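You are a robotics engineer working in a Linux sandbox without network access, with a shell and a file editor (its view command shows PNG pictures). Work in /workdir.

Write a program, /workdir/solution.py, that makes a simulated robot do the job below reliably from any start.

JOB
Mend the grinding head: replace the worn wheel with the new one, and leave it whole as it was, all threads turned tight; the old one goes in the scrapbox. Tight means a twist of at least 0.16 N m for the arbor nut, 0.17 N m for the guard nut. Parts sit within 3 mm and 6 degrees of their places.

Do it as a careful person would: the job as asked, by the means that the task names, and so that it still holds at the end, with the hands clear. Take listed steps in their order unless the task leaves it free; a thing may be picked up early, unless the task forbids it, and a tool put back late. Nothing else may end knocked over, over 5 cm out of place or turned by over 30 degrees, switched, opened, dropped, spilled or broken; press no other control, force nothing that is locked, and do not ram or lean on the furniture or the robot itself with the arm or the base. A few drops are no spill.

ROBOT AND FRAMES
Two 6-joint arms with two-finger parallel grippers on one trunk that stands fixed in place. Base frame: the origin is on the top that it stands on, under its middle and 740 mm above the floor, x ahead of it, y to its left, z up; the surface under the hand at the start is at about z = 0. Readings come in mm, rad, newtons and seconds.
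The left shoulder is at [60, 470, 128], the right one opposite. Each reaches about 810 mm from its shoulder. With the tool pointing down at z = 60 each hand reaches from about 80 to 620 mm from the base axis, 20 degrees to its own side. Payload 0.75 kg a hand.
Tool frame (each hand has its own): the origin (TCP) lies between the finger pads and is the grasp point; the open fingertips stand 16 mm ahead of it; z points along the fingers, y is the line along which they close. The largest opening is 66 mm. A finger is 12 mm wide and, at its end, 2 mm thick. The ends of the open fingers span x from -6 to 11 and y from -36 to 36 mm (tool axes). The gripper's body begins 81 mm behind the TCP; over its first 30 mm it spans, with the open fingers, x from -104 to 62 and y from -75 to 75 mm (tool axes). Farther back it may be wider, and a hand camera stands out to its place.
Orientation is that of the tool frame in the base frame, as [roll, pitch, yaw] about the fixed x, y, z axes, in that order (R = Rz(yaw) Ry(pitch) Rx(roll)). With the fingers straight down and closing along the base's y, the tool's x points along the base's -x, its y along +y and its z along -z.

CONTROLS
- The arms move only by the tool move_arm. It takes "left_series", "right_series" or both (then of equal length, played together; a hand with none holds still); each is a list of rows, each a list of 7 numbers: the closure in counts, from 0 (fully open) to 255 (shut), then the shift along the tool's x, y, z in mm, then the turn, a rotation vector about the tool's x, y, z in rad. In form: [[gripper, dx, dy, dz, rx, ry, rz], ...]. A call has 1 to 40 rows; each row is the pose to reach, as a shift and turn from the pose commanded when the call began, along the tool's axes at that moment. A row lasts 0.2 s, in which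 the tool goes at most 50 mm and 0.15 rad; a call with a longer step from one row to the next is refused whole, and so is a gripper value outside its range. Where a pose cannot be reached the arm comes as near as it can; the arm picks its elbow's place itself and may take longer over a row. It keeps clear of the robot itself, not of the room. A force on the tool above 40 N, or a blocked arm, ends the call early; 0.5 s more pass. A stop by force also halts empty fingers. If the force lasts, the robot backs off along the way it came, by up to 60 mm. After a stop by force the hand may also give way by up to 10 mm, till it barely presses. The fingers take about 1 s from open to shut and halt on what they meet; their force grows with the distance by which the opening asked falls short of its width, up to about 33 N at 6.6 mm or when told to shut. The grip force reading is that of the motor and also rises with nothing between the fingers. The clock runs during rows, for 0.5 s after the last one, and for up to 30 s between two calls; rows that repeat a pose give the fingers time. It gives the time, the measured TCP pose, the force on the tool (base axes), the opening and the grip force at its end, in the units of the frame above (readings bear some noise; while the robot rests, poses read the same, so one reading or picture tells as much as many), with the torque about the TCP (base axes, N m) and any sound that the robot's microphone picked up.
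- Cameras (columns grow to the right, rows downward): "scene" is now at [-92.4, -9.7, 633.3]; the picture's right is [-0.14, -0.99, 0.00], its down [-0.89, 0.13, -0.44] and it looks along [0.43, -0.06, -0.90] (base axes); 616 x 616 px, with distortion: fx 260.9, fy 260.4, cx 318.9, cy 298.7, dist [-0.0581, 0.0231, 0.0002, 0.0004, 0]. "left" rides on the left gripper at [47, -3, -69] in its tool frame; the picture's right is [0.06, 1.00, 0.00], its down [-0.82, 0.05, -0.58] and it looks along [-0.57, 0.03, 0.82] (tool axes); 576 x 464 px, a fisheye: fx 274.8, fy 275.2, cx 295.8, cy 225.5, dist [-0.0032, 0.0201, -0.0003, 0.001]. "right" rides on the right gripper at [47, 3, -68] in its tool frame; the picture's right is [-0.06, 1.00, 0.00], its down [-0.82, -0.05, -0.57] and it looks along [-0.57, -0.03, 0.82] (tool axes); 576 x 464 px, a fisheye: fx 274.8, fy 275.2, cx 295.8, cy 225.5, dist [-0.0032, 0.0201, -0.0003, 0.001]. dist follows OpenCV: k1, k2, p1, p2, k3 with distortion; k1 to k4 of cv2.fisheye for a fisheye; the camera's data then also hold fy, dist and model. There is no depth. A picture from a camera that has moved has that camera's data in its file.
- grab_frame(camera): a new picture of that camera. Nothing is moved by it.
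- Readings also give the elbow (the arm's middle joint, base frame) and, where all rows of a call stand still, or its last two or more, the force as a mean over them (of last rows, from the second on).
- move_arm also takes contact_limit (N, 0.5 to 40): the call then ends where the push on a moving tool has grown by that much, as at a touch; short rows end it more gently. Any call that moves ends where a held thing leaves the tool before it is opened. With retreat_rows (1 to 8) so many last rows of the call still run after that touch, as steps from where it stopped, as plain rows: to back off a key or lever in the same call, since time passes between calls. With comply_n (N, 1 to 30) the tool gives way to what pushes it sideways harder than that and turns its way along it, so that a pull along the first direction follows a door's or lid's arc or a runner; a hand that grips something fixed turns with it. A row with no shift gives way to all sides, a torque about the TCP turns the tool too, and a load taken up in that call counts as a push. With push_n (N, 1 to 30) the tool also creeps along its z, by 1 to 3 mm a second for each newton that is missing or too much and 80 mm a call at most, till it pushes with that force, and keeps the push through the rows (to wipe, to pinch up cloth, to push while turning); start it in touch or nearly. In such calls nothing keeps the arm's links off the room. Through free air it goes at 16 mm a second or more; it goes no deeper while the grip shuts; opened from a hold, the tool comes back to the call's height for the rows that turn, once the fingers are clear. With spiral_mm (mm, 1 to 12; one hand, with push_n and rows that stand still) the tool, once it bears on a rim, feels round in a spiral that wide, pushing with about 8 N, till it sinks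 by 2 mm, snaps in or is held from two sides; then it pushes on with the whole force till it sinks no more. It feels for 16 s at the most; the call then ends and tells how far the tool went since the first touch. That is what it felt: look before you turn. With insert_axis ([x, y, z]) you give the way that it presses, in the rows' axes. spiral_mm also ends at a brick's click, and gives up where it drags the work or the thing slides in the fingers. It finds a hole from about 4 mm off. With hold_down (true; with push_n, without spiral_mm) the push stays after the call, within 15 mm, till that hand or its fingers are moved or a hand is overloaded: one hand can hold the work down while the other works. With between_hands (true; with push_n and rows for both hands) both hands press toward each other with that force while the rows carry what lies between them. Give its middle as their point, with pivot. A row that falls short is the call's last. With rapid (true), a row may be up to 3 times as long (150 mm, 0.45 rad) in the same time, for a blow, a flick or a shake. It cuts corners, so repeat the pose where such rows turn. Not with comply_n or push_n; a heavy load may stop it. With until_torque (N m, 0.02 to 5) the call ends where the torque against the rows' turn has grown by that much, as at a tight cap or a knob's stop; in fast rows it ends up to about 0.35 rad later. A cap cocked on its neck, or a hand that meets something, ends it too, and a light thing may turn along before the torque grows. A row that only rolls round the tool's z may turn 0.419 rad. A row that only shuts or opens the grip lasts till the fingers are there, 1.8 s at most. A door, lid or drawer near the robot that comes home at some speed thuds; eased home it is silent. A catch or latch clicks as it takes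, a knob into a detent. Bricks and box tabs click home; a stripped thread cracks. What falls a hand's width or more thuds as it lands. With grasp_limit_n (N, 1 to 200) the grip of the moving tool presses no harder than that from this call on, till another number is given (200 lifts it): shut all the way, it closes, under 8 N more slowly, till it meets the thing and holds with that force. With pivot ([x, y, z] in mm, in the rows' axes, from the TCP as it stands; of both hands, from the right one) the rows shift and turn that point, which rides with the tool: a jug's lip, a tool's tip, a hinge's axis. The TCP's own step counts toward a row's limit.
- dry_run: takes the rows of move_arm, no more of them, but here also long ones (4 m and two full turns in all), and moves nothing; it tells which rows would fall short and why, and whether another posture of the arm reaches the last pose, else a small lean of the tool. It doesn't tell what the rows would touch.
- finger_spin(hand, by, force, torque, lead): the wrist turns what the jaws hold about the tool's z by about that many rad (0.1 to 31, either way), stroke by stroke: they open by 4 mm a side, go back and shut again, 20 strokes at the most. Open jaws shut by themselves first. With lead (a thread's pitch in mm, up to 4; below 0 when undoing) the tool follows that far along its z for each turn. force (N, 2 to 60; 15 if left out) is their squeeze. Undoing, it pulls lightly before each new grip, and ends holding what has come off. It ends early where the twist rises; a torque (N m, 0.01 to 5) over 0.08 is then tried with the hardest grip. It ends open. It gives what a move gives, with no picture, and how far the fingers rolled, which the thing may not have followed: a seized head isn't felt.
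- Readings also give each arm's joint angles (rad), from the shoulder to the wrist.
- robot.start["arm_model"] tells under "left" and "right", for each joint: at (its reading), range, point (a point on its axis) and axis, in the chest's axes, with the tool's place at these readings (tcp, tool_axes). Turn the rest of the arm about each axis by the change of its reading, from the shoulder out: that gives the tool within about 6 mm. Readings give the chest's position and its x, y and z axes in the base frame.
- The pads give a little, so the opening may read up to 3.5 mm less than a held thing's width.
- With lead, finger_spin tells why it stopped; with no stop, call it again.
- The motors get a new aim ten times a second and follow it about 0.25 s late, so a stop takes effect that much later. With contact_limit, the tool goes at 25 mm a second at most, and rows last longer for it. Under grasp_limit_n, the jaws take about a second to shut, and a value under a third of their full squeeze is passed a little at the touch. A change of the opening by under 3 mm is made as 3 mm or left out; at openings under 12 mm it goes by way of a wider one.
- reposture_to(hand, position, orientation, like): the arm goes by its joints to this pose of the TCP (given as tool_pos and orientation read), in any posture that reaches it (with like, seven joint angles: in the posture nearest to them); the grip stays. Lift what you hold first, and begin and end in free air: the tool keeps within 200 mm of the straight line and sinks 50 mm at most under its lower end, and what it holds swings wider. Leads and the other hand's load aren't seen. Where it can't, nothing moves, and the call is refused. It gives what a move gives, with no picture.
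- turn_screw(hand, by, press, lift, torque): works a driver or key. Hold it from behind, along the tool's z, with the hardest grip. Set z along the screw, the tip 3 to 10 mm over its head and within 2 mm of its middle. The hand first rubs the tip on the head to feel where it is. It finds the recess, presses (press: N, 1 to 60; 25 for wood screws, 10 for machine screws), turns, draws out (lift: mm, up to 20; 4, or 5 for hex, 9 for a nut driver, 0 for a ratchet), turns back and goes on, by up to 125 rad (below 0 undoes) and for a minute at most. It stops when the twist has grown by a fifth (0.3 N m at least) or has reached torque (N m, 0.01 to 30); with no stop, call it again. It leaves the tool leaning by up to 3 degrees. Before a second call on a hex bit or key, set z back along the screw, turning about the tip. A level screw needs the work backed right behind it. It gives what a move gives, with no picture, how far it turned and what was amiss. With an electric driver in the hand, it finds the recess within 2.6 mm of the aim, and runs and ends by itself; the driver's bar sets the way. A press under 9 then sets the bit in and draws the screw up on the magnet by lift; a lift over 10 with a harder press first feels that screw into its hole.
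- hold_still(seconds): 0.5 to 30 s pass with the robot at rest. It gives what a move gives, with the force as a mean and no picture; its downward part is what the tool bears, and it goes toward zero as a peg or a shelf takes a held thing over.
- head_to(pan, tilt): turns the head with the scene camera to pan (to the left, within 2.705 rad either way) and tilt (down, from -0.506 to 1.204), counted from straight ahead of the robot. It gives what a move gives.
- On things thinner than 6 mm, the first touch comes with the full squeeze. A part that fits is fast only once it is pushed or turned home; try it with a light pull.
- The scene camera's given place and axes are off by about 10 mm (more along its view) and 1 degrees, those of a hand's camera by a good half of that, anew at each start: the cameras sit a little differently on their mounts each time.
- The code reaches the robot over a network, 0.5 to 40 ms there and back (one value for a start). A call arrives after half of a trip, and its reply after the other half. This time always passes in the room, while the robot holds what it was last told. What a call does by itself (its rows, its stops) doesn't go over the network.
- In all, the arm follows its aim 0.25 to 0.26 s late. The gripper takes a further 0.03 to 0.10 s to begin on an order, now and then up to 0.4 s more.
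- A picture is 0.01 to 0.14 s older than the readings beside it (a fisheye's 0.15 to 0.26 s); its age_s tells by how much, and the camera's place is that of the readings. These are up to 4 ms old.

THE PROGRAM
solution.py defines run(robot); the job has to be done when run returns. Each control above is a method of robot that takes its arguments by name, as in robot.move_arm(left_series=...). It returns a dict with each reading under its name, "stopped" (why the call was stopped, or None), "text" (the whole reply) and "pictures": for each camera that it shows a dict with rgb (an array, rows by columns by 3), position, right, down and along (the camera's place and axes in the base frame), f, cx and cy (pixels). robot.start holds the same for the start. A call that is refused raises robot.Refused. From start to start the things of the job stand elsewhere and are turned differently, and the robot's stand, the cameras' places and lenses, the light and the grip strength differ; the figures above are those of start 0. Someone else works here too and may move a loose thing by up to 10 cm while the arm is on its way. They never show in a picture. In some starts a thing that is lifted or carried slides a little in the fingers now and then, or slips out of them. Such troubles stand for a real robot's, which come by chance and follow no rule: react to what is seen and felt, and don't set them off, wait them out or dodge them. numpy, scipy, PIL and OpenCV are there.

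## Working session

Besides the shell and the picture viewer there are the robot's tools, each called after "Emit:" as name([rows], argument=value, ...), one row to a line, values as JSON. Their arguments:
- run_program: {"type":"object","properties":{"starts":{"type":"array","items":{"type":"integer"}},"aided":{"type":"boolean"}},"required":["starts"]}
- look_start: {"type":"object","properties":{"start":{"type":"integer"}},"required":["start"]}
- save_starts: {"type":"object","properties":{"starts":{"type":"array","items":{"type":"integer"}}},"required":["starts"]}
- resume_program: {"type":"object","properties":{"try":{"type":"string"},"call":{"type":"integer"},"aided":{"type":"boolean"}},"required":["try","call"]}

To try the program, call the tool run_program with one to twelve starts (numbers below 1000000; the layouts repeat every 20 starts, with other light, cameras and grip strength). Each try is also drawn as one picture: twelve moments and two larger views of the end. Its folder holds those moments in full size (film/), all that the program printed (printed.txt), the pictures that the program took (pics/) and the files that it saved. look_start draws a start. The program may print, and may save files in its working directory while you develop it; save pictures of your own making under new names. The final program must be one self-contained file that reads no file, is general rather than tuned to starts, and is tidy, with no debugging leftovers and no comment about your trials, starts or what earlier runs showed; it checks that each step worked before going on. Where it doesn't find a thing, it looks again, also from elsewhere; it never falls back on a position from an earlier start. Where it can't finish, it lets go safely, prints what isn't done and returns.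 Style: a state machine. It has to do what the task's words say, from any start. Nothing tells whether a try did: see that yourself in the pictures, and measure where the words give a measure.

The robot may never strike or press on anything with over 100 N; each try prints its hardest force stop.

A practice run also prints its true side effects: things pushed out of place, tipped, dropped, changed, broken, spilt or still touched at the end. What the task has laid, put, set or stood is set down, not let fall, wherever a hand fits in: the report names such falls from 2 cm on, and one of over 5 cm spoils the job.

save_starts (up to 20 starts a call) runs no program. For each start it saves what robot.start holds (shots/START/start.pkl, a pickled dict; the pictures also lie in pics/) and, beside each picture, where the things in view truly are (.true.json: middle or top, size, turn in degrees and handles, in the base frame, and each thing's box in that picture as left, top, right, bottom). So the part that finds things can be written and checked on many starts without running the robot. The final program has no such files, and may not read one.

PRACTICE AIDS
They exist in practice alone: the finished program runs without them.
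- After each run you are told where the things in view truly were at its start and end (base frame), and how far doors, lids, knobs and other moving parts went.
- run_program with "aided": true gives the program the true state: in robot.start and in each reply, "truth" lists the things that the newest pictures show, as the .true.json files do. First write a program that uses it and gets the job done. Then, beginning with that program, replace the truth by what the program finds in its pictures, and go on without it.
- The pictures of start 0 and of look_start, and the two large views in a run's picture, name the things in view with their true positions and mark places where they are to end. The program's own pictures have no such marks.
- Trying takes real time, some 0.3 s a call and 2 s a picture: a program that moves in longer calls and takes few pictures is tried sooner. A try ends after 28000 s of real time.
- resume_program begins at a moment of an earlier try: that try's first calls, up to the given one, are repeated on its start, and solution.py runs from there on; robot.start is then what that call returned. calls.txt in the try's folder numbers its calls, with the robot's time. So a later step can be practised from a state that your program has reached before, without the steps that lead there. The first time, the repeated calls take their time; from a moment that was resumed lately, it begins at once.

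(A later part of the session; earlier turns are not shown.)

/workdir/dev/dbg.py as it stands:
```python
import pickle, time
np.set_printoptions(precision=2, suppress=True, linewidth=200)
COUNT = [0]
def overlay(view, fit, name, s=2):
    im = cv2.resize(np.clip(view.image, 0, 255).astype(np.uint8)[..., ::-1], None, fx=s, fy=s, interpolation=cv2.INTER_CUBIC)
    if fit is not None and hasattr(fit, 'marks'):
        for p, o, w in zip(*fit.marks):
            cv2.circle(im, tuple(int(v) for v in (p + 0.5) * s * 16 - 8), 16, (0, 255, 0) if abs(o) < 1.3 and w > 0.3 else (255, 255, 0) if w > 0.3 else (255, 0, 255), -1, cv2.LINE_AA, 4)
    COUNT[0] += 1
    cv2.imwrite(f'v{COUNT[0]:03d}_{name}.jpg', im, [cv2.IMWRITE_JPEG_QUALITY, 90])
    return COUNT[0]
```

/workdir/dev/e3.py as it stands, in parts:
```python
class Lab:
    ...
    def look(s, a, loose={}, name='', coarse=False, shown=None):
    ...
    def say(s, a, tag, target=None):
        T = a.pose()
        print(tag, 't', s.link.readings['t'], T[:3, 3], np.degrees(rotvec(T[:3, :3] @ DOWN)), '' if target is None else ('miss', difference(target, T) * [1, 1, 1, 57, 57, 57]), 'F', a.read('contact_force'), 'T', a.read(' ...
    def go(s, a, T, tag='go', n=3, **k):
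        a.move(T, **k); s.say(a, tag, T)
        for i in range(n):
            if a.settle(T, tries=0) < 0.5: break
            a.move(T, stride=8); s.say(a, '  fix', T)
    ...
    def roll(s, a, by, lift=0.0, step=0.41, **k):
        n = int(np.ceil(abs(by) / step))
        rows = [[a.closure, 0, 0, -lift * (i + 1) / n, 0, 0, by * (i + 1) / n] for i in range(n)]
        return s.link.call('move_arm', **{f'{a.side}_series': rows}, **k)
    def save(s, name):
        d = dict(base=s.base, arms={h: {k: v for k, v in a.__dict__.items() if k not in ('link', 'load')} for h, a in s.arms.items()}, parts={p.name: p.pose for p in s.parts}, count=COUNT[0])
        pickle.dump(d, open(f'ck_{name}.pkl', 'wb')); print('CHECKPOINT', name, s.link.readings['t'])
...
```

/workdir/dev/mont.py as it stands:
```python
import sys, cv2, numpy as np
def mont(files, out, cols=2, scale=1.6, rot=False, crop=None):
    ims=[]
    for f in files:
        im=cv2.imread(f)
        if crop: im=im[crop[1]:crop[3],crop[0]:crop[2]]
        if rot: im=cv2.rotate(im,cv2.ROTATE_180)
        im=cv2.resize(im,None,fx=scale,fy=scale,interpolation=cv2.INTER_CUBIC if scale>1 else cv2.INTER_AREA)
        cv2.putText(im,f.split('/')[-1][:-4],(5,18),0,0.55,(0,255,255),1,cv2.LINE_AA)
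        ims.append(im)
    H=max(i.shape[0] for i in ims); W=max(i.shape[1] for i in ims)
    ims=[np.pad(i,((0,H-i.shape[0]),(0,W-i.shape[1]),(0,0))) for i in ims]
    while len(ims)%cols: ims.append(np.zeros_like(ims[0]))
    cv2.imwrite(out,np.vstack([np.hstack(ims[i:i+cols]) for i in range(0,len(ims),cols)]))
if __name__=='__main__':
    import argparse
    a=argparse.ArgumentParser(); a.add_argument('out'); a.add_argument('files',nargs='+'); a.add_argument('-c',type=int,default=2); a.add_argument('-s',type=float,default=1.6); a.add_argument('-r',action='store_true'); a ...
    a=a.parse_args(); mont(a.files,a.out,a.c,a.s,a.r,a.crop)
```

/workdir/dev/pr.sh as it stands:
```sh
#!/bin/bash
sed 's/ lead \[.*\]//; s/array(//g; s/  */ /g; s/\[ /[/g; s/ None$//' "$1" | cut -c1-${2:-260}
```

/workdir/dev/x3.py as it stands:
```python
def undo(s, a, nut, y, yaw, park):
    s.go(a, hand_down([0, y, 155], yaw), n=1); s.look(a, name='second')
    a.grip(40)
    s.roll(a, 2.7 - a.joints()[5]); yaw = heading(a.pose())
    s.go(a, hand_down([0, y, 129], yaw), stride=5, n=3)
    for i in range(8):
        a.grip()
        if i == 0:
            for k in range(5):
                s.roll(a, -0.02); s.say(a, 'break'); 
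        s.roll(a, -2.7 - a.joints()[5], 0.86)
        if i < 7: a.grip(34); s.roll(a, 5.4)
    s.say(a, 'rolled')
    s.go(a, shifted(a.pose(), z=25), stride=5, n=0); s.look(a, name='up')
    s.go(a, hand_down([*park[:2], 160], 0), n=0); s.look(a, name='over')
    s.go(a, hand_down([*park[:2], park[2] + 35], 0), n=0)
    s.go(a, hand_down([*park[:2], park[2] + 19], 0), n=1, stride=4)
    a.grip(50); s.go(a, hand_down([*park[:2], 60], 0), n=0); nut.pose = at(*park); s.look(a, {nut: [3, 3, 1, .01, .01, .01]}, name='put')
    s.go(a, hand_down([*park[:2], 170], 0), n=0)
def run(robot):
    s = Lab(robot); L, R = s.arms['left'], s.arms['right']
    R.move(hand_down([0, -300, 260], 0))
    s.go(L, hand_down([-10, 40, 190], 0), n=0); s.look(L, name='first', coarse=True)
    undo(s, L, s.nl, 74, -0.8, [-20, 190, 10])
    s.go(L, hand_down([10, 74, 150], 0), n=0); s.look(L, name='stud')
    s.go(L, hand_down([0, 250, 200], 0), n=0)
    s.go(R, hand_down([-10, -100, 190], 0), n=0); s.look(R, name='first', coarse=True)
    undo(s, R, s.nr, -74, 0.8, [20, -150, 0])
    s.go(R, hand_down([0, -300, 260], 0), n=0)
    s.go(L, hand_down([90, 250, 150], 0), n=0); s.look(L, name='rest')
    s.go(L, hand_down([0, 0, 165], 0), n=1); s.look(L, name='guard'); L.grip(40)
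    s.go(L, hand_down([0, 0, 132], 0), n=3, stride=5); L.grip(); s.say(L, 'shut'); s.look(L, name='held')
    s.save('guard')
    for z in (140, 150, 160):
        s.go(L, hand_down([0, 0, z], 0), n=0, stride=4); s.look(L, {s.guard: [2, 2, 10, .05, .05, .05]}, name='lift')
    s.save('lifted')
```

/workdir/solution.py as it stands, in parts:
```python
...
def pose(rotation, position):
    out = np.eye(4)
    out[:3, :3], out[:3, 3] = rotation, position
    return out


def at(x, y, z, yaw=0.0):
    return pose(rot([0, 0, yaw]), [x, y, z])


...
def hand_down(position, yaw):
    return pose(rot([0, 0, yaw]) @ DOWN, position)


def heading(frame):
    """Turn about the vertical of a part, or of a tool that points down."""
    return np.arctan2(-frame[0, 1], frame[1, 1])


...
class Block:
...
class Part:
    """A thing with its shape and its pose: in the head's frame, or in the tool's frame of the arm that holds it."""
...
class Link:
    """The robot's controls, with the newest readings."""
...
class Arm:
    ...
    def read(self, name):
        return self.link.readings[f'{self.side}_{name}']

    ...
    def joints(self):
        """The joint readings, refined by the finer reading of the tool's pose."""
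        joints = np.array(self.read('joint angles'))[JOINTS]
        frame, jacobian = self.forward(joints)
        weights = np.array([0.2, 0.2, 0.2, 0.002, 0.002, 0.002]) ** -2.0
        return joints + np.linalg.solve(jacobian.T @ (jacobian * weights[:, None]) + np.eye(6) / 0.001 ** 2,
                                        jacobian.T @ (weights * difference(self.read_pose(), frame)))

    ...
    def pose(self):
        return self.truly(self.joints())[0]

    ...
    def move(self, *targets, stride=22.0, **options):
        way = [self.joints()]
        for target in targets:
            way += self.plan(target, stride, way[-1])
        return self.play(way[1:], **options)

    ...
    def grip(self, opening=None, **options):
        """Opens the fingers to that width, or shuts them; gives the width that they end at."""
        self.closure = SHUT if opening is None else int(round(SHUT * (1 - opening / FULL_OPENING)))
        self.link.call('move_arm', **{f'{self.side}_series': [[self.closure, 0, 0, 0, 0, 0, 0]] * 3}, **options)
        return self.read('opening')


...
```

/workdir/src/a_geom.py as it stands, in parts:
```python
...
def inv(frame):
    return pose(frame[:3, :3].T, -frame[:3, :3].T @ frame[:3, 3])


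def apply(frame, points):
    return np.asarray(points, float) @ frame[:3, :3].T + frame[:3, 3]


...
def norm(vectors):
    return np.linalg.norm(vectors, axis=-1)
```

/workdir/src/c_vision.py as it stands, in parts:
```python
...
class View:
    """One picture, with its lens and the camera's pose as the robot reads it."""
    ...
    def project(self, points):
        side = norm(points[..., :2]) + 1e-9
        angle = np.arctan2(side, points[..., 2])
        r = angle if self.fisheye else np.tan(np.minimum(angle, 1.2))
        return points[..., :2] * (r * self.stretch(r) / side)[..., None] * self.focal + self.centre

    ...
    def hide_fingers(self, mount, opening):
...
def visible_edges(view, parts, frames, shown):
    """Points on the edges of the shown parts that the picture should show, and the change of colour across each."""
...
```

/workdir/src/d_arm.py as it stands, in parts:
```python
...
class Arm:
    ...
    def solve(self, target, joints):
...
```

View /workdir/view/m.png

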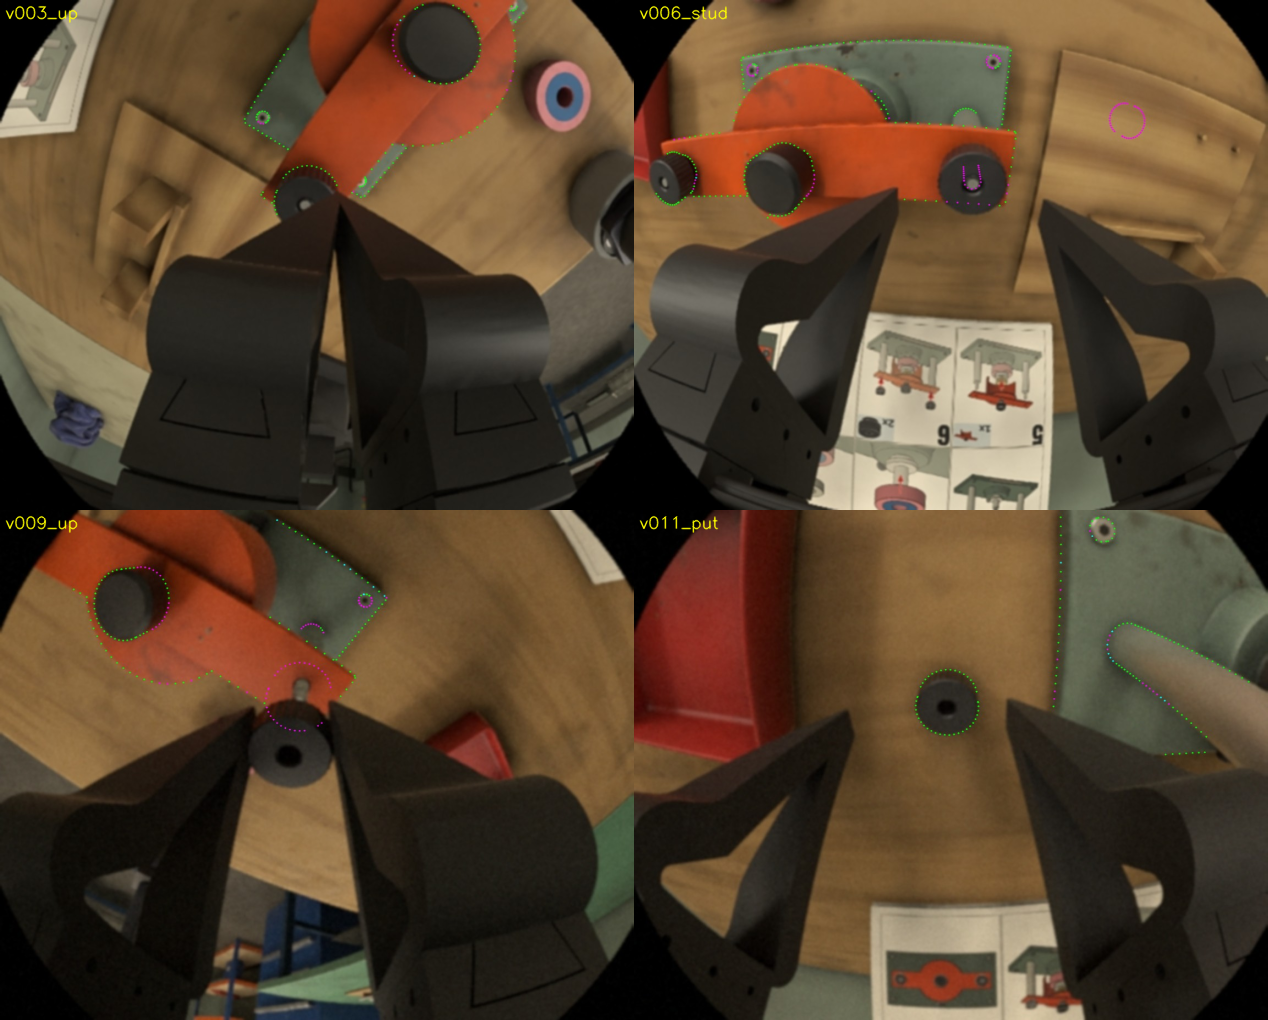

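```bash
cd /workdir && sed -n 8,50p runs/006_start0/calls.txt | cut -c1-220
```

```text
8 12.7 s move_arm
9 14.6 s move_arm
10 15.5 s move_arm
11 17.0 s move_arm
12 17.7 s move_arm
13 18.4 s move_arm
14 19.1 s move_arm
15 19.8 s move_arm
16 20.5 s move_arm
17 21.4 s move_arm
18 22.7 s move_arm
19 24.2 s move_arm
20 25.7 s move_arm
21 26.4 s move_arm
22 27.7 s move_arm
23 28.4 s move_arm
24 29.9 s move_arm
25 30.6 s move_arm
26 31.9 s move_arm
27 32.7 s move_arm
28 34.0 s move_arm
29 34.7 s move_arm
30 36.0 s move_arm
31 36.7 s move_arm
32 38.0 s move_arm
33 38.7 s move_arm
34 40.0 s move_arm
35 40.7 s move_arm
36 42.0 s move_arm
37 42.7 s move_arm
38 44.0 s move_arm
39 44.7 s move_arm
40 46.2 s move_arm
41 46.9 s move_arm
42 48.2 s move_arm
43 48.9 s move_arm
44 50.4 s move_arm
45 51.1 s move_arm
46 52.7 s move_arm
47 52.7 s grab_frame
48 61.4 s move_arm
49 64.1 s move_arm
50 64.1 s grab_frame
```

```bash
cd /workdir && cat >> dev/dbg.py <<'EOF'
LOG = []
_call = Link.call
def _logged(self, control, **arguments):
    reply = _call(self, control, **arguments)
    LOG.append((control, arguments, {k: v for k, v in reply.items() if k not in ('pictures', 'truth', 'text')}))
    if reply.get('stopped'): print('   STOPPED', len(LOG), reply['stopped'][:200])
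    return reply
Link.call = _logged
EOF
cat >> dev/e3.py <<'EOF'
    def wrist(s, a):
        return a.joints()[5] * (1 if a.side == 'right' else -1)
def run(robot):
    try: main(robot)
    finally: pickle.dump((LOG, {k: v for k, v in robot.start.items() if k not in ('pictures', 'truth')}), open('log.pkl', 'wb'))
EOF
sed -i 's/a.joints()\[5\]/s.wrist(a)/g; s/^def run(robot)/def main(robot)/; s/\[20, -150, 0\]/[85, -150, 0]/' dev/x3.py
python3 - <<'EOF'
s=open('/workdir/dev/x3.py').read()
s=s.replace("""        if i == 0:
            for k in range(5):
                s.roll(a, -0.02); s.say(a, 'break'); 
""","""        if i == 0:
            for k in range(6):
                s.roll(a, -0.1); print('break', s.wrist(a), a.read('torque')[2])
""")
open('/workdir/dev/x3.py','w').write(s)
EOF
cat src/[a-d]_*.py dev/dbg.py dev/e3.py dev/x3.py > solution.py
```

```text
(no output)
```

Emit:
run_program(starts=[0], aided=true)

```text
start 0: the program ran to its end; ended at 240 s after 138 calls; force stops 0; side effects: wheel guard is still touched; picture: runs/007_start0/film.png
truly, at the start (base frame, mm): wheel guard middle [255.0, 65.0, 90.0], turned -90.0 degrees; new wheel middle [133.0, -8.0, 10.0], turned 102.0 degrees; guard nut middle [255.0, 139.0, 118.0], turned -90.0 degrees; guard nut middle [255.0, -9.0, 118.0], turned -90.0 degrees; worn wheel middle [255.0, 65.0, 55.0], turned -90.0 degrees; scrapbox top [221.0, -203.0, 4.0], turned -104.0 degrees; guard rest middle [341.0, 315.0, 42.0], turned -90.0 degrees; guard board middle [305.0, 315.0, 9.0], turned -90.0 degrees; scrapbox middle [221.0, -203.0, 18.0], turned -104.0 degrees; wheel change leaflet middle [560.0, 46.0, 133.0], turned -91.0 degrees
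truly, at the end (base frame, mm): wheel guard middle [255.0, 65.0, 118.0], turned -90.0 degrees; new wheel middle [133.0, -8.0, 10.0], turned 102.0 degrees; outer flange middle [255.0, 65.0, 70.0], turned -90.0 degrees; arbor nut middle [255.0, 65.0, 84.0], turned -90.0 degrees; guard nut middle [238.0, 252.0, 19.0], turned 123.0 degrees; guard nut middle [345.0, -84.0, 9.0], turned -6.0 degrees; worn wheel middle [255.0, 65.0, 55.0], turned -90.0 degrees; scrapbox top [221.0, -203.0, 4.0], turned -104.0 degrees; scrapbox middle [221.0, -203.0, 18.0], turned -104.0 degrees; guard rest middle [341.0, 315.0, 42.0], turned -90.0 degrees; guard board middle [305.0, 315.0, 9.0], turned -90.0 degrees; wheel change leaflet middle [560.0, 46.0, 133.0], turned -91.0 degrees
] [ 0.7   0.6  -0.05] ('miss', array([-0.85,  0.87,  4.92, -0.69, -0.6 ,  0.05])) F [1.8, -4.1, 1.0] T [0.07, -0.02, -0.03] open 49.8 0.0 lead [  2. -16.   9.  -2.  -4.   4.] None
 look 13 guard left shift [-0.35  0.03  0.22  0.03  0.08 -0.02] {'head': '122/161', 'guard': '134/137', 'nl': '45/45', 'nr': '19/19'} {}
go t 232.9 [ -1.5   -0.93 133.11] [-0.06  0.   -0.22] ('miss', array([ 1.5 ,  0.93, -1.11,  0.06, -0.  ,  0.22])) F [1.1, -2.0, 0.5] T [0.06, 0.08, 0.01] open 39.8 0.0 lead [-1.  0.  9. -2. -4.  4.] None
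  fix t 233.8 [ -1.64  -0.22 132.01] [0.07 0.05 0.04] ('miss', array([ 1.64,  0.22, -0.01, -0.07, -0.05, -0.04])) F [0.1, 0.0, -0.8] T [-0.04, -0.01, 0.0] open 39.8 0.1 lead [-2.  9.  8. -2. -4.  0.] None
  fix t 234.7 [ -0.37   0.29 131.97] [ 0.1  -0.06  0.14] ('miss', array([ 0.37, -0.29,  0.03, -0.1 ,  0.06, -0.14])) F [-2.2, 3.0, -0.2] T [0.05, 0.06, 0.01] open 39.8 0.1 lead [-2. 16. -5. -1. -4. -4.] None
shut t 236.0 [  0.27   0.01 132.41] [ 0.07 -0.21  0.1 ]  F [-1.7, 3.1, 0.7] T [0.12, 0.13, 0.01] open 25.1 33.0 lead [-2. 16. -5. -1. -4. -4.] None
 look 14 held left shift [-0.08 -0.48 -0.08 -0.02 -0.01  0.06] {'head': '110/150', 'guard': '110/112', 'nl': '45/45', 'nr': '15/15'} {}
CHECKPOINT guard 236.0
go t 237.2 [  0.16  -0.77 140.06] [ 0.05  0.32 -0.26] ('miss', array([-0.16,  0.77, -0.06, -0.05, -0.31,  0.26])) F [-0.4, -0.4, -4.2] T [-0.08, -0.07, 0.02] open 25.1 32.7 lead [ -1. -16.  -2.  -2.  -2.   3.] None
 look 15 lift left shift [-0.02 -0.05  0.04 -0.04  0.08  0.01] {'head': '116/160', 'guard': '113/116', 'nl': '45/45', 'nr': '12/14'} {'guard': array([  0.04,  -0.63, 112.95,   0.16,   0.71,   0.01])}
go t 238.6 [ -0.18  -0.07 149.55] [ 0.21  0.21 -0.08] ('miss', array([ 0.18,  0.07,  0.45, -0.2 , -0.21,  0.08])) F [0.5, -0.2, -5.3] T [-0.11, 0.0, -0.01] open 25.1 33.0 lead [  2. -16.  -5.  -2.  -1.   4.] None
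 look 16 lift left shift [ 0.03 -0.16  0.21  0.05  0.04  0.  ] {'head': '94/130', 'guard': '112/118', 'nl': '44/44', 'nr': '13/16'} {'guard': array([ -0.4 ,   0.08, 122.16,   0.3 ,   0.72,   0.15])}
go t 240.1 [ -0.25  -0.06 159.91] [ 0.28  0.21 -0.03] ('miss', array([ 0.25,  0.06,  0.09, -0.28, -0.21,  0.03])) F [0.0, 0.4, -4.1] T [-0.1, -0.02, 0.0] open 25.1 33.3 lead [  2. -16.  -3.  -2.  -4.   4.] None
 look 17 lift left shift [-0.06  0.11 -0.06  0.03  0.03 -0.05] {'head': '94/130', 'guard': '111/115', 'nl': '45/45', 'nr': '0/4'} {'guard': array([ -0.34,   0.02, 132.94,   0.29,   0.69,   0.17])}
CHECKPOINT lifted 240.1
```

```bash
cd /workdir && dev/pr.sh runs/007_start0/printed.txt 200 | grep -E "break|rolled|STOP|look" | head -50; tail -3 runs/007_start0/calls.txt; python3 dev/mont.py view/m.png runs/007_start0/v006_stud.jpg runs/007_start0/v012_rest.jpg runs/007_start0/v014_held.jpg runs/007_start0/v017_lift.jpg -c 2 -s 0.55
```

```text
 look 1 first left shift [-0.57 -1.14 1.94 -3.83 -0.42 3.72] {'head': '54/88', 'guard': '113/113', 'nl': '34/42', 'nr': '43/47'} {}
 look 2 second left shift [-1.08 -1.43 0.42 -0.01 0.23 0.23] {'head': '77/98', 'guard': '49/59', 'nl': '44/44', 'ww': '13/14'} {}
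break 2.5987665363772114 -0.17
break 2.501140915046275 -0.12
break 2.395974749378701 -0.07
break 2.2929828238734524 -0.07
break 2.1901846633148483 0.01
break 2.089120289815381 -0.04
rolled t 90.4 [-0.24 75.23 137.85] [0.03 0.15 93.21] F [-1.3, 1.5, 0.3] T [-0.05, -0.02, -0.01] open 22.7 32.9
 look 3 up left shift [0.05 -0.97 0.41 -0.21 -0.05 -0.09] {'head': '63/70', 'guard': '41/50', 'nl': '0/32'} {}
 look 4 over left shift [0.34 -0.06 1.37 -0.08 -0.12 -0.12] {'head': '79/114', 'guard': '69/78', 'nl': '0/46', 'fl': '17/18', 'ww': '23/24'} {}
 look 5 put left shift [-0.13 -0.1 0.38 -0.01 0.02 -0.01] {'head': '68/101', 'nl': '42/42', 'ww': '4/5'} {'nl': [-17.63, 187.53, 10.12, 0.01, 0.01, -0. ])}
 look 6 stud left shift [-0.37 -0.17 -0.73 0.02 0.18 0.15] {'head': '108/136', 'guard': '113/122', 'nl': '44/44', 'nr': '29/35', 'ww': '7/8'} {}
 look 7 first right shift [-0.33 -0.84 3.24 -1.56 -2.07 0.5 ] {'head': '117/156', 'guard': '119/122', 'nl': '4/6', 'nr': '38/38', 'ww': '9/14'} {}
 look 8 second right shift [0.55 0.74 0.36 0.05 0.08 0.12] {'head': '107/114', 'guard': '55/60', 'nr': '44/44', 'ww': '4/10'} {}
break 2.6043377332136406 -0.16
break 2.498360411881279 -0.1
break 2.395380196163181 -0.06
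break 2.2950032764461605 -0.08
break 2.1943949484968055 -0.03
break 2.094036259379743 -0.03
rolled t 199.1 [0.78 -73.46 139.57] [0.29 0.33 -140.42] F [0.3, 0.1, -0.3] T [-0.03, 0.01, -0.01] open 22.6 33.0
 look 9 up right shift [0.48 -1.11 -0.66 -0.31 -0.1 -0.04] {'head': '29/69', 'guard': '78/99', 'nr': '0/34'} {}
 look 10 over right shift [-0.06 -0.21 -0.29 0.09 0.12 -0.06] {'head': '64/86', 'guard': '1/6', 'nr': '0/8'} {}
 look 11 put right shift [1.15 0.93 0.79 0.06 -0.05 0.04] {'head': '33/49', 'nr': '43/43'} {'nr': [89.23, -149.15, 0.19, -0.02, 0.01, -0. ])}
 look 12 rest left shift [0.1 -0.35 -0.24 0.04 -0.04 0.08] {'head': '31/54'} {}
 look 13 guard left shift [-0.35 0.03 0.22 0.03 0.08 -0.02] {'head': '122/161', 'guard': '134/137', 'nl': '45/45', 'nr': '19/19'} {}
 look 14 held left shift [-0.08 -0.48 -0.08 -0.02 -0.01 0.06] {'head': '110/150', 'guard': '110/112', 'nl': '45/45', 'nr': '15/15'} {}
 look 15 lift left shift [-0.02 -0.05 0.04 -0.04 0.08 0.01] {'head': '116/160', 'guard': '113/116', 'nl': '45/45', 'nr': '12/14'} {'guard': [0.04, -0.63, 112.95, 0.16, 0.71, 0.01])}
 look 16 lift left shift [0.03 -0.16 0.21 0.05 0.04 0. ] {'head': '94/130', 'guard': '112/118', 'nl': '44/44', 'nr': '13/16'} {'guard': [-0.4 , 0.08, 122.16, 0.3 , 0.72, 0.15])}
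 look 17 lift left shift [-0.06 0.11 -0.06 0.03 0.03 -0.05] {'head': '94/130', 'guard': '111/115', 'nl': '45/45', 'nr': '0/4'} {'guard': [-0.34, 0.02, 132.94, 0.29, 0.69, 0.17])}
136 238.7 s grab_frame
137 240.1 s move_arm
138 240.1 s grab_frame
```

View /workdir/view/m.png

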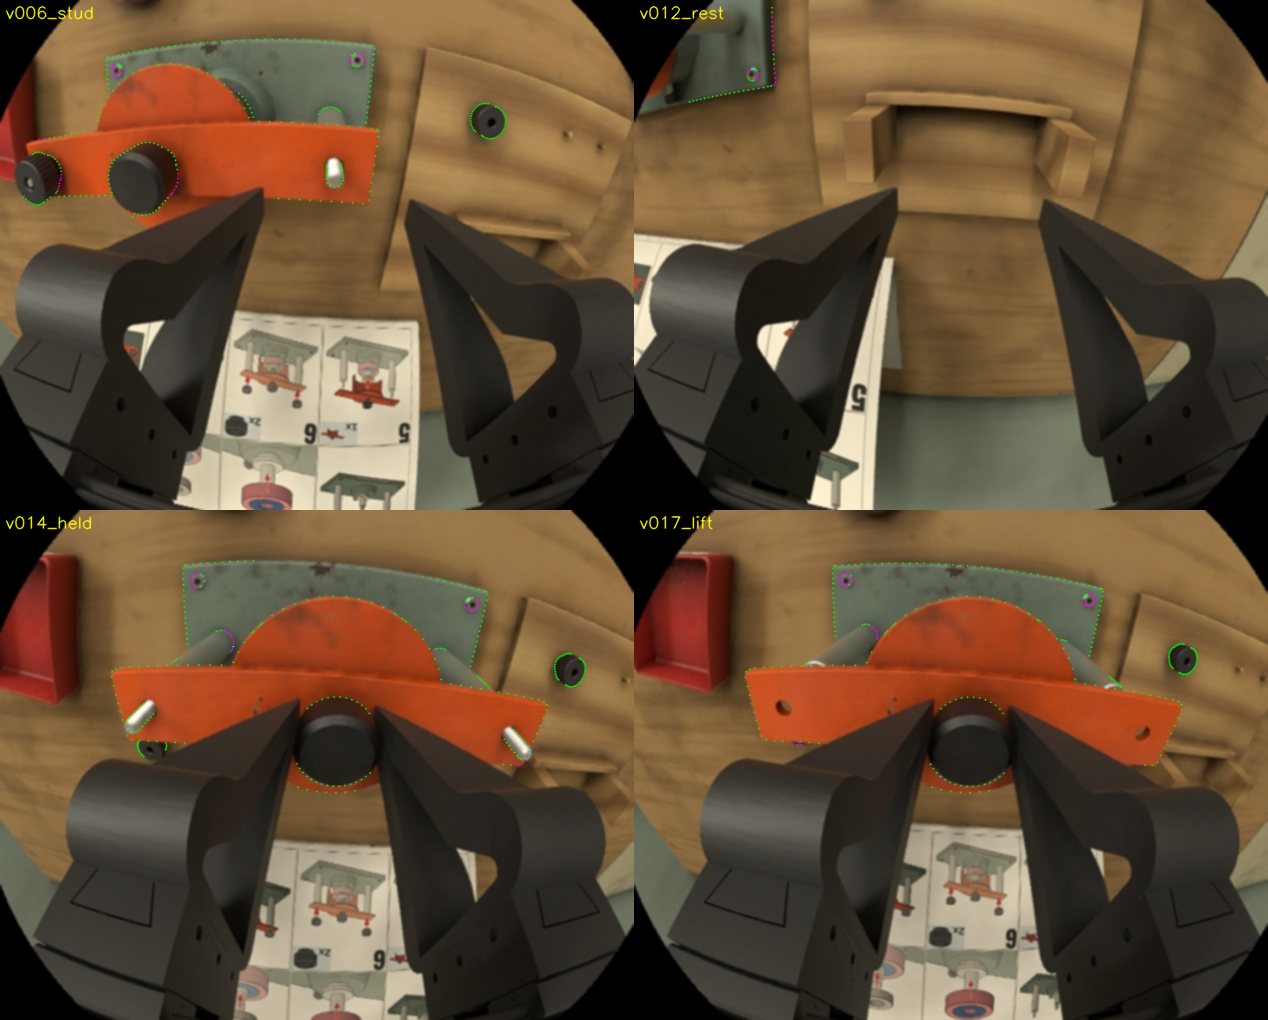

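```bash
cd /workdir && cat > dev/lib.py <<'EOF'
import glob, pickle, sys
exec(''.join(open(f).read() for f in sorted(glob.glob('/workdir/src/[a-d]_*.py'))))
np.set_printoptions(precision=2, suppress=True, linewidth=200)
def load(path):
    d = pickle.load(open(path, 'rb')); v = View(d['pic']); v.camera = d['camera']; v.hide_fingers(d['mount'], d['opening']); v.d = d
    return v
def rectify(v, target, half, size=600, gamma=1.0, up=(1, 0, 0)):
    """pinhole view from the camera towards target, half = half width in mm at the target"""
    eye = v.camera[:3, 3]; z = np.array(target) - eye; dist = norm(z); z /= dist
    x = np.cross(z, up); x /= norm(x); y = np.cross(z, x); Rm = np.c_[x, y, z]; f = size / 2 / half * dist
    u = (np.mgrid[0:size, 0:size][::-1].transpose(1, 2, 0) - size / 2) / f
    rays = np.dstack([u, np.ones((size, size))]) @ Rm.T
    im = cv2.remap(v.d['pic']['rgb'], v.project(rays @ v.camera[:3, :3]).astype(np.float32), None, cv2.INTER_CUBIC)
    im = (255 * (im / 255.) ** gamma).astype(np.uint8)[..., ::-1].copy()
    def proj(P):
        Q = (np.asarray(P, float) - eye) @ Rm; return Q[..., :2] / Q[..., 2:] * f + size / 2
    def ray(px):
        r = np.r_[(np.array(px) - size / 2) / f, 1] @ Rm.T; return eye, r / norm(r)
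    return im, proj, ray
def draw(im, proj, v, parts, poses, colour=(0, 255, 0)):
    frames = [inv(v.camera) @ p for p in poses]
    pts, *_ = visible_edges(v, parts, frames, range(len(parts)))
    for p in proj(apply(v.camera, pts)): cv2.circle(im, tuple(int(c * 16) for c in p), 18, colour, -1, cv2.LINE_AA, 4)
def grid(ims, cols):
    while len(ims) % cols: ims.append(np.zeros_like(ims[0]))
    return np.vstack([np.hstack(ims[i:i + cols]) for i in range(0, len(ims), cols)])
EOF
cat > dev/t1.py <<'EOF'
from lib import *
ims = []
for f in ('runs/007_start0/v012_rest.pkl', 'runs/005_start0/v009_over.pkl', 'runs/007_start0/v003_up.pkl', 'runs/006_start0/v003_up.pkl'):
    v = load(f); print(v.camera[:3, 3]); im, proj, ray = rectify(v, [86, 250, 40], 95, 600); ims.append(im)
cv2.imwrite('view/m.png', grid(ims, 2))
EOF
python3 dev/t1.py
```

```text
[ 41.8  242.19 221.96]
[-58.3  223.28 239.55]
[ 11.98  23.37 232.7 ]
[ 19.33  22.52 227.84]
```

View /workdir/view/m.png

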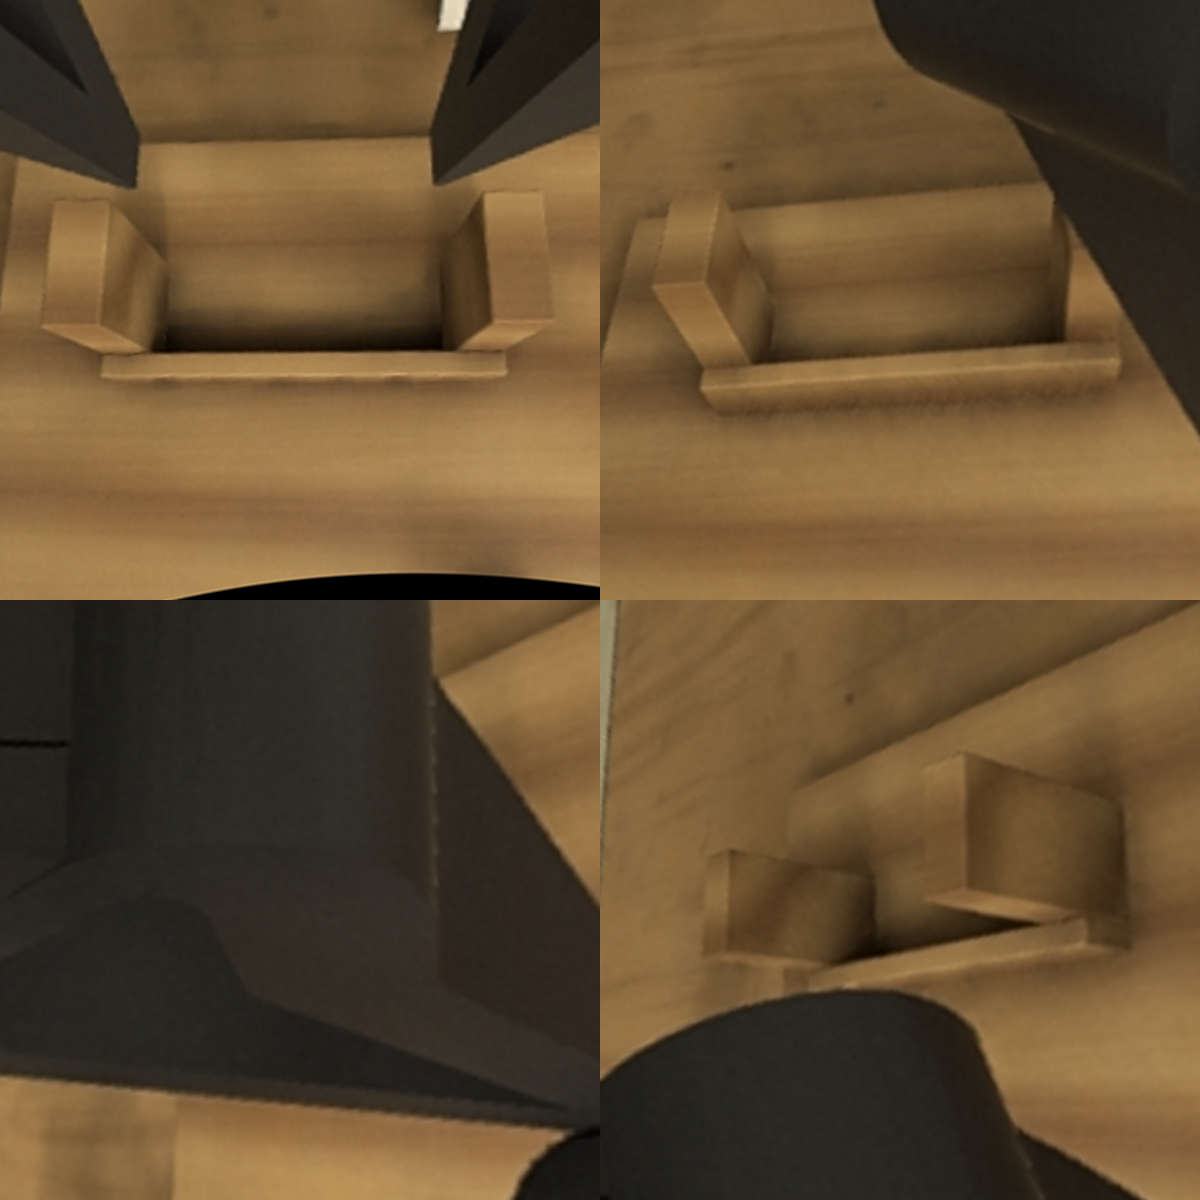

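```bash
cd /workdir && cat > dev/t1.py <<'EOF'
from lib import *
v = load('runs/007_start0/v012_rest.pkl'); im, proj, ray = rectify(v, [86, 250, 40], 95, 600)
def lev(px, z, ray=ray):
    e, r = ray(px); return e + r * (z - e[2]) / r[2]
for px in [(54,200),(107,199),(42,324),(102,324),(484,193),(542,192),(493,321),(553,319)]: print(px, lev(px, 74))
for z in (22, 26, 30):
    print(z, [lev(px, z) for px in [(103,356),(102,377),(505,352),(507,372)]])
print([lev(px, 10) for px in [(18,157),(140,143),(430,137),(598,128),(167,262),(443,258)]])
v2 = load('runs/006_start0/v003_up.pkl'); im, proj2, ray2 = rectify(v2, [86, 250, 40], 95, 600)
def tri(a, b):
    A = sum(np.eye(3) - np.outer(r, r) for e, r in (a, b)); return np.linalg.solve(A, sum((np.eye(3) - np.outer(r, r)) @ e for e, r in (a, b)))
print(tri(ray((542,192)), ray2((367,152))), tri(ray((553,319)), ray2((367,289))), tri(ray((507,372)), ray2((487,341))), tri(ray((505,352)), ray2((486,317))), tri(ray((107,199)), ray2((130,250))))
import json
for s in (0, 5, 15):
    for t in json.load(open(glob.glob(f'shots/{s}/pics/*scene*.true.json')[0])):
        print(s, t)
    break
EOF
python3 dev/t1.py 2>&1 | cut -c1-300
```

```text
(54, 200) [106.61 315.94  74.  ]
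(107, 199) [106.63 301.22  74.  ]
(42, 324) [ 72.02 315.67  74.  ]
(102, 324) [ 71.88 299.82  74.  ]
(484, 193) [106.47 199.64  74.  ]
(542, 192) [106.46 184.49  74.  ]
(493, 321) [ 71.8  199.92  74.  ]
(553, 319) [ 72.18 185.03  74.  ]
22 [array([ 71.19, 318.83,  22.  ]), array([ 63.96, 318.6 ,  22.  ]), array([ 71.69, 181.89,  22.  ]), array([ 64.98, 181.78,  22.  ])]
26 [array([ 70.6, 317.3,  26. ]), array([ 63.52, 317.07,  26.  ]), array([ 71.09, 183.1 ,  26.  ]), array([ 64.52, 182.98,  26.  ])]
30 [array([ 70.02, 315.76,  30.  ]), array([ 63.07, 315.54,  30.  ]), array([ 70.5, 184.3,  30. ]), array([ 64.05, 184.19,  30.  ])]
[array([153.45, 364.42,  10.  ]), array([158.47, 315.24,  10.  ]), array([158.38, 200.38,  10.  ]), array([160.68, 135.68,  10.  ]), array([108.61, 301.68,  10.  ]), array([108.78, 198.14,  10.  ])]
[107.2  183.99  72.86] [ 72.47 184.64  73.05] [ 64.43 184.08  29.8 ] [ 70.94 184.15  29.68] [107.64 301.9   72.35]
0 time_s
0 things
```

```bash
cd /workdir && cat > dev/x4.py <<'EOF'
BOARD = [Block('wood', [-110, -115, 0], [110, 115, 10]), Block('wood', [14, -66, 10], [21, 66, 30]), Block('wood', [22, 50, 10], [58, 66, 74]), Block('wood', [22, -66, 10], [58, -50, 74])]
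def main(robot):
    s = Lab.load(robot, '/workdir/runs/007_start0/ck_lifted.pkl'); L, R = s.arms['left'], s.arms['right']
    s.board = Part('board', BOARD, at(50, 250, 0)); s.parts.append(s.board)
    s.guard.pose = inv(L.pose()) @ s.guard.pose; s.guard.holder = L; L.load = s.guard
    hold = {s.guard: [1, 1, 1, .03, .03, .03]}
    L.move(hand_down([30, 0, 163], 0), hand_down([45, 120, 180], 0), hand_down([90, 250, 180], 0), stride=15); s.say(L, 'over')
    s.look(L, {**hold, s.board: [3, 3, .3, .002, .002, .02]}, name='overrest')
    s.go(L, hand_down([89, 250, 120], 0), n=1, stride=10); s.look(L, hold, name='overrest')
    s.go(L, hand_down([89, 250, 100], 0), n=1, stride=4); s.look(L, hold, name='onrest')
    s.guard.pose = L.pose() @ s.guard.pose; s.guard.holder = L.load = None
    L.grip(66); s.go(L, hand_down([89, 250, 160], 0), n=0); s.look(L, {s.guard: [3, 3, 3, .05, .05, .05]}, name='rested')
    s.go(L, hand_down([0, 0, 165], 0), n=0); s.look(L, name='arbor')
    s.go(L, hand_down([0, 0, 130], -0.8), n=1); s.look(L, name='arbor')
    L.grip(44); s.roll(L, 2.7 - s.wrist(L)); yaw = heading(L.pose())
    s.go(L, hand_down([0, 0, 94], yaw), n=3, stride=6); s.look(L, name='arbor')
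    s.save('arbor')
    L.grip(); s.say(L, 'shut')
    for k in range(8):
        s.roll(L, -0.07); print('break', s.wrist(L), L.read('torque')[2])
    s.look(L, name='broke')
    for i in range(4):
        s.roll(L, -2.7 - s.wrist(L), 0.86); s.say(L, 'rolled')
        L.grip(42); s.roll(L, 5.4); s.look(L, {s.an: [1, 1, 5, .01, .01, .01]}, name='spun'); L.grip()
    s.save('spun')
EOF
cat src/[a-d]_*.py dev/dbg.py dev/e3.py dev/x4.py > solution.py
```

```text
(no output)
```

Emit:
resume_program(try="007_start0", call=138, aided=true)

```text
start 0: the program ran to its end; ended at 315 s after 53 calls; force stops 0; side effects: arbor nut is still touched; picture: runs/008_start0/film.png
truly, at the start (base frame, mm): wheel guard middle [255.0, 65.0, 90.0], turned -90.0 degrees; new wheel middle [133.0, -8.0, 10.0], turned 102.0 degrees; guard nut middle [255.0, 139.0, 118.0], turned -90.0 degrees; guard nut middle [255.0, -9.0, 118.0], turned -90.0 degrees; worn wheel middle [255.0, 65.0, 55.0], turned -90.0 degrees; scrapbox top [221.0, -203.0, 4.0], turned -104.0 degrees; guard rest middle [341.0, 315.0, 42.0], turned -90.0 degrees; guard board middle [305.0, 315.0, 9.0], turned -90.0 degrees; scrapbox middle [221.0, -203.0, 18.0], turned -104.0 degrees; wheel change leaflet middle [560.0, 46.0, 133.0], turned -91.0 degrees
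truly, at the end (base frame, mm): wheel guard middle [346.0, 301.0, 59.0], turned -90.0 degrees; new wheel middle [133.0, -8.0, 10.0], turned 102.0 degrees; outer flange middle [255.0, 65.0, 70.0], turned -90.0 degrees; arbor nut middle [255.0, 65.0, 89.0], turned 62.0 degrees; guard nut middle [238.0, 252.0, 19.0], turned 123.0 degrees; guard nut middle [345.0, -84.0, 9.0], turned -6.0 degrees; worn wheel middle [255.0, 65.0, 55.0], turned -90.0 degrees; scrapbox top [221.0, -203.0, 4.0], turned -104.0 degrees; scrapbox middle [221.0, -203.0, 18.0], turned -104.0 degrees; guard rest middle [342.0, 309.0, 42.0], turned -90.0 degrees; guard board middle [305.0, 315.0, 9.0], turned -90.0 degrees; wheel change leaflet middle [560.0, 46.0, 133.0], turned -91.0 degrees
2.  1. -1.] None
  fix t 269.9 [ 0.17 -0.66 94.8 ] [  0.12   0.1  140.51] ('miss', array([-0.17,  0.66, -0.8 ,  0.04, -0.11,  0.01])) F [1.5, -3.1, 1.1] T [0.08, -0.01, 0.01] open 44.0 0.2 lead [  2. -10.   9.   0.  -4.  -3.] None
 look 24 arbor left shift [ 0.52 -0.    0.04 -0.09  0.03 -0.14] {'head': '124/203', 'guard': '2/7', 'an': '19/48', 'fl': '15/39', 'ww': '15/35', 'board': '57/78'} {}
CHECKPOINT arbor 269.9
shut t 271.5 [ 0.19 -0.24 93.78] [ -0.01  -0.01 140.68]  F [1.7, -2.5, 4.7] T [0.17, 0.05, 0.02] open 28.5 32.7 lead [  2. -10.   9.   0.  -4.  -3.] None
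break 2.6461776666028802 -0.31
break 2.5709700636542894 -0.28
break 2.497948021782262 -0.24
break 2.423939522801632 -0.21
break 2.3493054955658845 -0.13
break 2.2763284311234258 -0.08
break 2.203146132313955 -0.04
break 2.1351764486452143 -0.06
 look 25 broke left shift [ 0.02 -0.06 -0.48  0.13 -0.25  0.45] {'head': '111/295', 'nl': '53/53', 'an': '9/34', 'fl': '9/25', 'ww': '10/32', 'board': '57/62'} {}
rolled t 280.3 [ 0.2   0.03 95.37] [-0.11 -0.12 88.57]  F [4.4, -3.5, 0.4] T [0.08, 0.03, -0.05] open 28.5 33.1 lead [  2. -10.   9.   0.  -4.  -3.] None
 look 26 spun left shift [ 0.16 -0.14  0.31 -0.    0.01 -0.03] {'head': '8/195', 'guard': '1/16', 'an': '29/51', 'fl': '11/38', 'ww': '17/33', 'board': '16/88'} {'an': array([ 1.1 , -0.11, 79.3 , -0.02,  0.08,  0.  ])}
rolled t 289.8 [ 0.35  0.88 95.91] [-0.05 -0.21 88.07]  F [-0.1, 2.3, 3.1] T [0.01, -0.13, -0.05] open 28.2 32.8 lead [  2. -10.   9.   0.  -4.  -3.] None
 look 27 spun left shift [ 0.12 -0.09  0.18 -0.01 -0.03 -0.03] {'head': '7/191', 'guard': '0/12', 'an': '29/50', 'fl': '14/39', 'ww': '18/32', 'board': '19/84'} {'an': array([ 1.4 , -0.42, 81.12, -0.06,  0.07,  0.  ])}
rolled t 299.2 [ 0.26  1.31 97.21] [ 0.08 -0.29 87.71]  F [-1.0, 1.5, 0.3] T [-0.06, -0.24, -0.03] open 29.0 32.5 lead [  2. -10.   9.   0.  -4.  -3.] None
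 look 28 spun left shift [ 0.02 -0.05  0.1  -0.   -0.   -0.01] {'head': '7/198', 'guard': '0/10', 'an': '29/49', 'fl': '16/38', 'ww': '16/33', 'board': '13/81'} {'an': array([ 1.39, -0.58, 82.29, -0.08,  0.05,  0.  ])}
rolled t 308.7 [ 0.03  0.47 98.51] [-0.18 -0.19 87.77]  F [0.6, -0.7, 3.6] T [0.11, -0.15, -0.04] open 29.0 32.7 lead [  2. -10.   9.   0.  -4.  -3.] None
 look 29 spun left shift [ 0.11 -0.06  0.05 -0.   -0.01 -0.01] {'head': '5/194', 'guard': '0/12', 'an': '30/51', 'fl': '14/37', 'ww': '14/33', 'board': '11/86'} {'an': array([ 1.58, -0.53, 83.39, -0.13,  0.04,  0.  ])}
CHECKPOINT spun 315.1
```

```bash
cd /workdir && dev/pr.sh runs/008_start0/printed.txt 330 | head -22; python3 dev/mont.py view/m.png runs/008_start0/v018_overrest.jpg runs/008_start0/v021_rested.jpg runs/008_start0/v023_arbor.jpg runs/008_start0/v026_spun.jpg -c 2 -s 0.55
```

```text
over t 245.2 [89.12 251.14 184.75] [-0.72 -0.33 -0.17] F [4.0, -1.5, -2.2] T [0.04, 0.03, -0.01] open 25.1 33.5
 look 18 overrest left shift [0.12 0.55 -0.51 0.06 0.01 0.05] {'head': '33/71', 'guard': '78/119', 'board': '135/159'} {'guard': [1.12, -0.17, 29.08, 0.96, 1.69, 0.38]), 'board': [49.55, 250.66, -0.11, -0.02, -0.01, 0.2 ])}
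go t 247.5 [89.04 250.47 123.47] [-0.37 -0.56 -0.15] ('miss', [-0.04, -0.47, -3.47, 0.37, 0.56, 0.15])) F [0.3, 0.3, -0.1] T [0.04, 0.1, 0.01] open 25.1 33.1
 fix t 248.4 [88.9 250.39 120.72] [-0.14 -0.13 0.39] ('miss', [0.1 , -0.39, -0.72, 0.14, 0.13, -0.39])) F [-1.8, 0.7, -1.5] T [0.01, 0.06, 0.03] open 25.1 32.5
 look 19 overrest left shift [0.38 0.18 0.03 0.01 -0.02 0.05] {'head': '24/44', 'guard': '107/119', 'board': '114/152'} {'guard': [0.94, 0.05, 31.16, -0.04, 3.97, 0.08])}
go t 250.4 [91.12 249. 106.22] [-0.28 -0.74 -0.19] ('miss', [-2.12, 1. , -6.22, 0.28, 0.73, 0.19])) F [-2.0, 1.4, 20.5] T [0.22, 0.19, 0.02] open 25.3 33.0
 fix t 251.3 [91.41 248.76 105.7 ] [-0.54 -1.04 0. ] ('miss', [-2.41, 1.24, -5.7 , 0.54, 1.03, -0. ])) F [-2.6, 1.7, 27.5] T [0.17, 0.09, -0.14] open 25.3 32.7
 look 20 onrest left shift [-0.18 -0.08 -0.28 0.04 0.04 -0.02] {'head': '18/39', 'guard': '110/120', 'board': '77/162'} {'guard': [0.71, 0.19, 30.72, -0.5 , 3.11, 0.1 ])}
go t 254.5 [88.92 246.23 159.74] [-0.27 -0.12 -0.88] ('miss', [0.08, 3.77, 0.26, 0.27, 0.12, 0.88])) F [-0.1, 0.0, -1.0] T [-0.09, -0.08, 0.0] open 65.9 0.0
 look 21 rested left shift [0.12 -0.19 -0.03 -0.13 0.04 0.08] {'head': '30/66', 'guard': '46/149', 'board': '101/177'} {'guard': [89.66, 246.85, 75.25, -0.48, 2.01, 0.17])}
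go t 257.7 [-3.72 -0.43 163.19] [0.1 0.26 -0.46] ('miss', [3.72, 0.43, 1.81, -0.1 , -0.25, 0.46])) F [-2.5, 3.8, -1.2] T [-0.06, -0.06, -0.01] open 65.9 0.0
 look 22 arbor left shift [0.06 -0.24 -0.21 -0.16 -0. -0. ] {'head': '208/266', 'guard': '10/29', 'nl': '45/45', 'an': '24/34', 'fl': '26/36', 'ww': '35/50', 'board': '122/201'} {}
go t 260.6 [-2.14 -0.84 128.43] [0. 0.38 -46.03] ('miss', [2.14, 0.84, 1.57, -0.15, -0.34, 0.2 ])) F [0.0, 0.2, 1.8] T [0.08, 0.02, -0.01] open 65.9 0.1
 fix t 261.5 [-0.68 0.14 128.09] [0.26 0.17 -45.8 ] ('miss', [0.68, -0.14, 1.91, -0.3 , -0.06, -0.04])) F [0.6, -1.3, -1.2] T [-0.09, 0.0, -0.03] open 65.9 0.1
 look 23 arbor left shift [-0.26 0.32 0.27 0.05 -0.11 -0.05] {'head': '179/248', 'nr': '47/47', 'an': '20/40', 'fl': '20/37', 'ww': '25/42', 'board': '59/79'} {}
go t 267.2 [-1.45 -1.54 94.72] [-0.12 0.48 139.82] ('miss', [1.45, 1.54, -0.72, 0.38, -0.03, 0.7 ])) F [-0.1, -0.5, 1.4] T [0.07, 0.07, -0.05] open 44.0 0.0
 fix t 268.1 [-0.49 -0.85 93.29] [-0.26 -0.03 140.12] ('miss', [0.49, 0.85, 0.71, 0.05, 0.19, 0.4 ])) F [-1.4, 1.9, 0.6] T [-0.01, 0.01, 0.01] open 44.0 0.1
 fix t 269.0 [1.19 -0.31 94.82] [-0.2 -0.1 140.83] ('miss', [-1.19, 0.31, -0.82, -0.02, 0.17, -0.3 ])) F [-2.0, 2.8, -0.1] T [-0.08, -0.04, -0.03] open 44.0 0.1
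 fix t 269.9 [0.17 -0.66 94.8 ] [0.12 0.1 140.51] ('miss', [-0.17, 0.66, -0.8 , 0.04, -0.11, 0.01])) F [1.5, -3.1, 1.1] T [0.08, -0.01, 0.01] open 44.0 0.2
 look 24 arbor left shift [0.52 -0. 0.04 -0.09 0.03 -0.14] {'head': '124/203', 'guard': '2/7', 'an': '19/48', 'fl': '15/39', 'ww': '15/35', 'board': '57/78'} {}
CHECKPOINT arbor 269.9
shut t 271.5 [0.19 -0.24 93.78] [-0.01 -0.01 140.68] F [1.7, -2.5, 4.7] T [0.17, 0.05, 0.02] open 28.5 32.7
```

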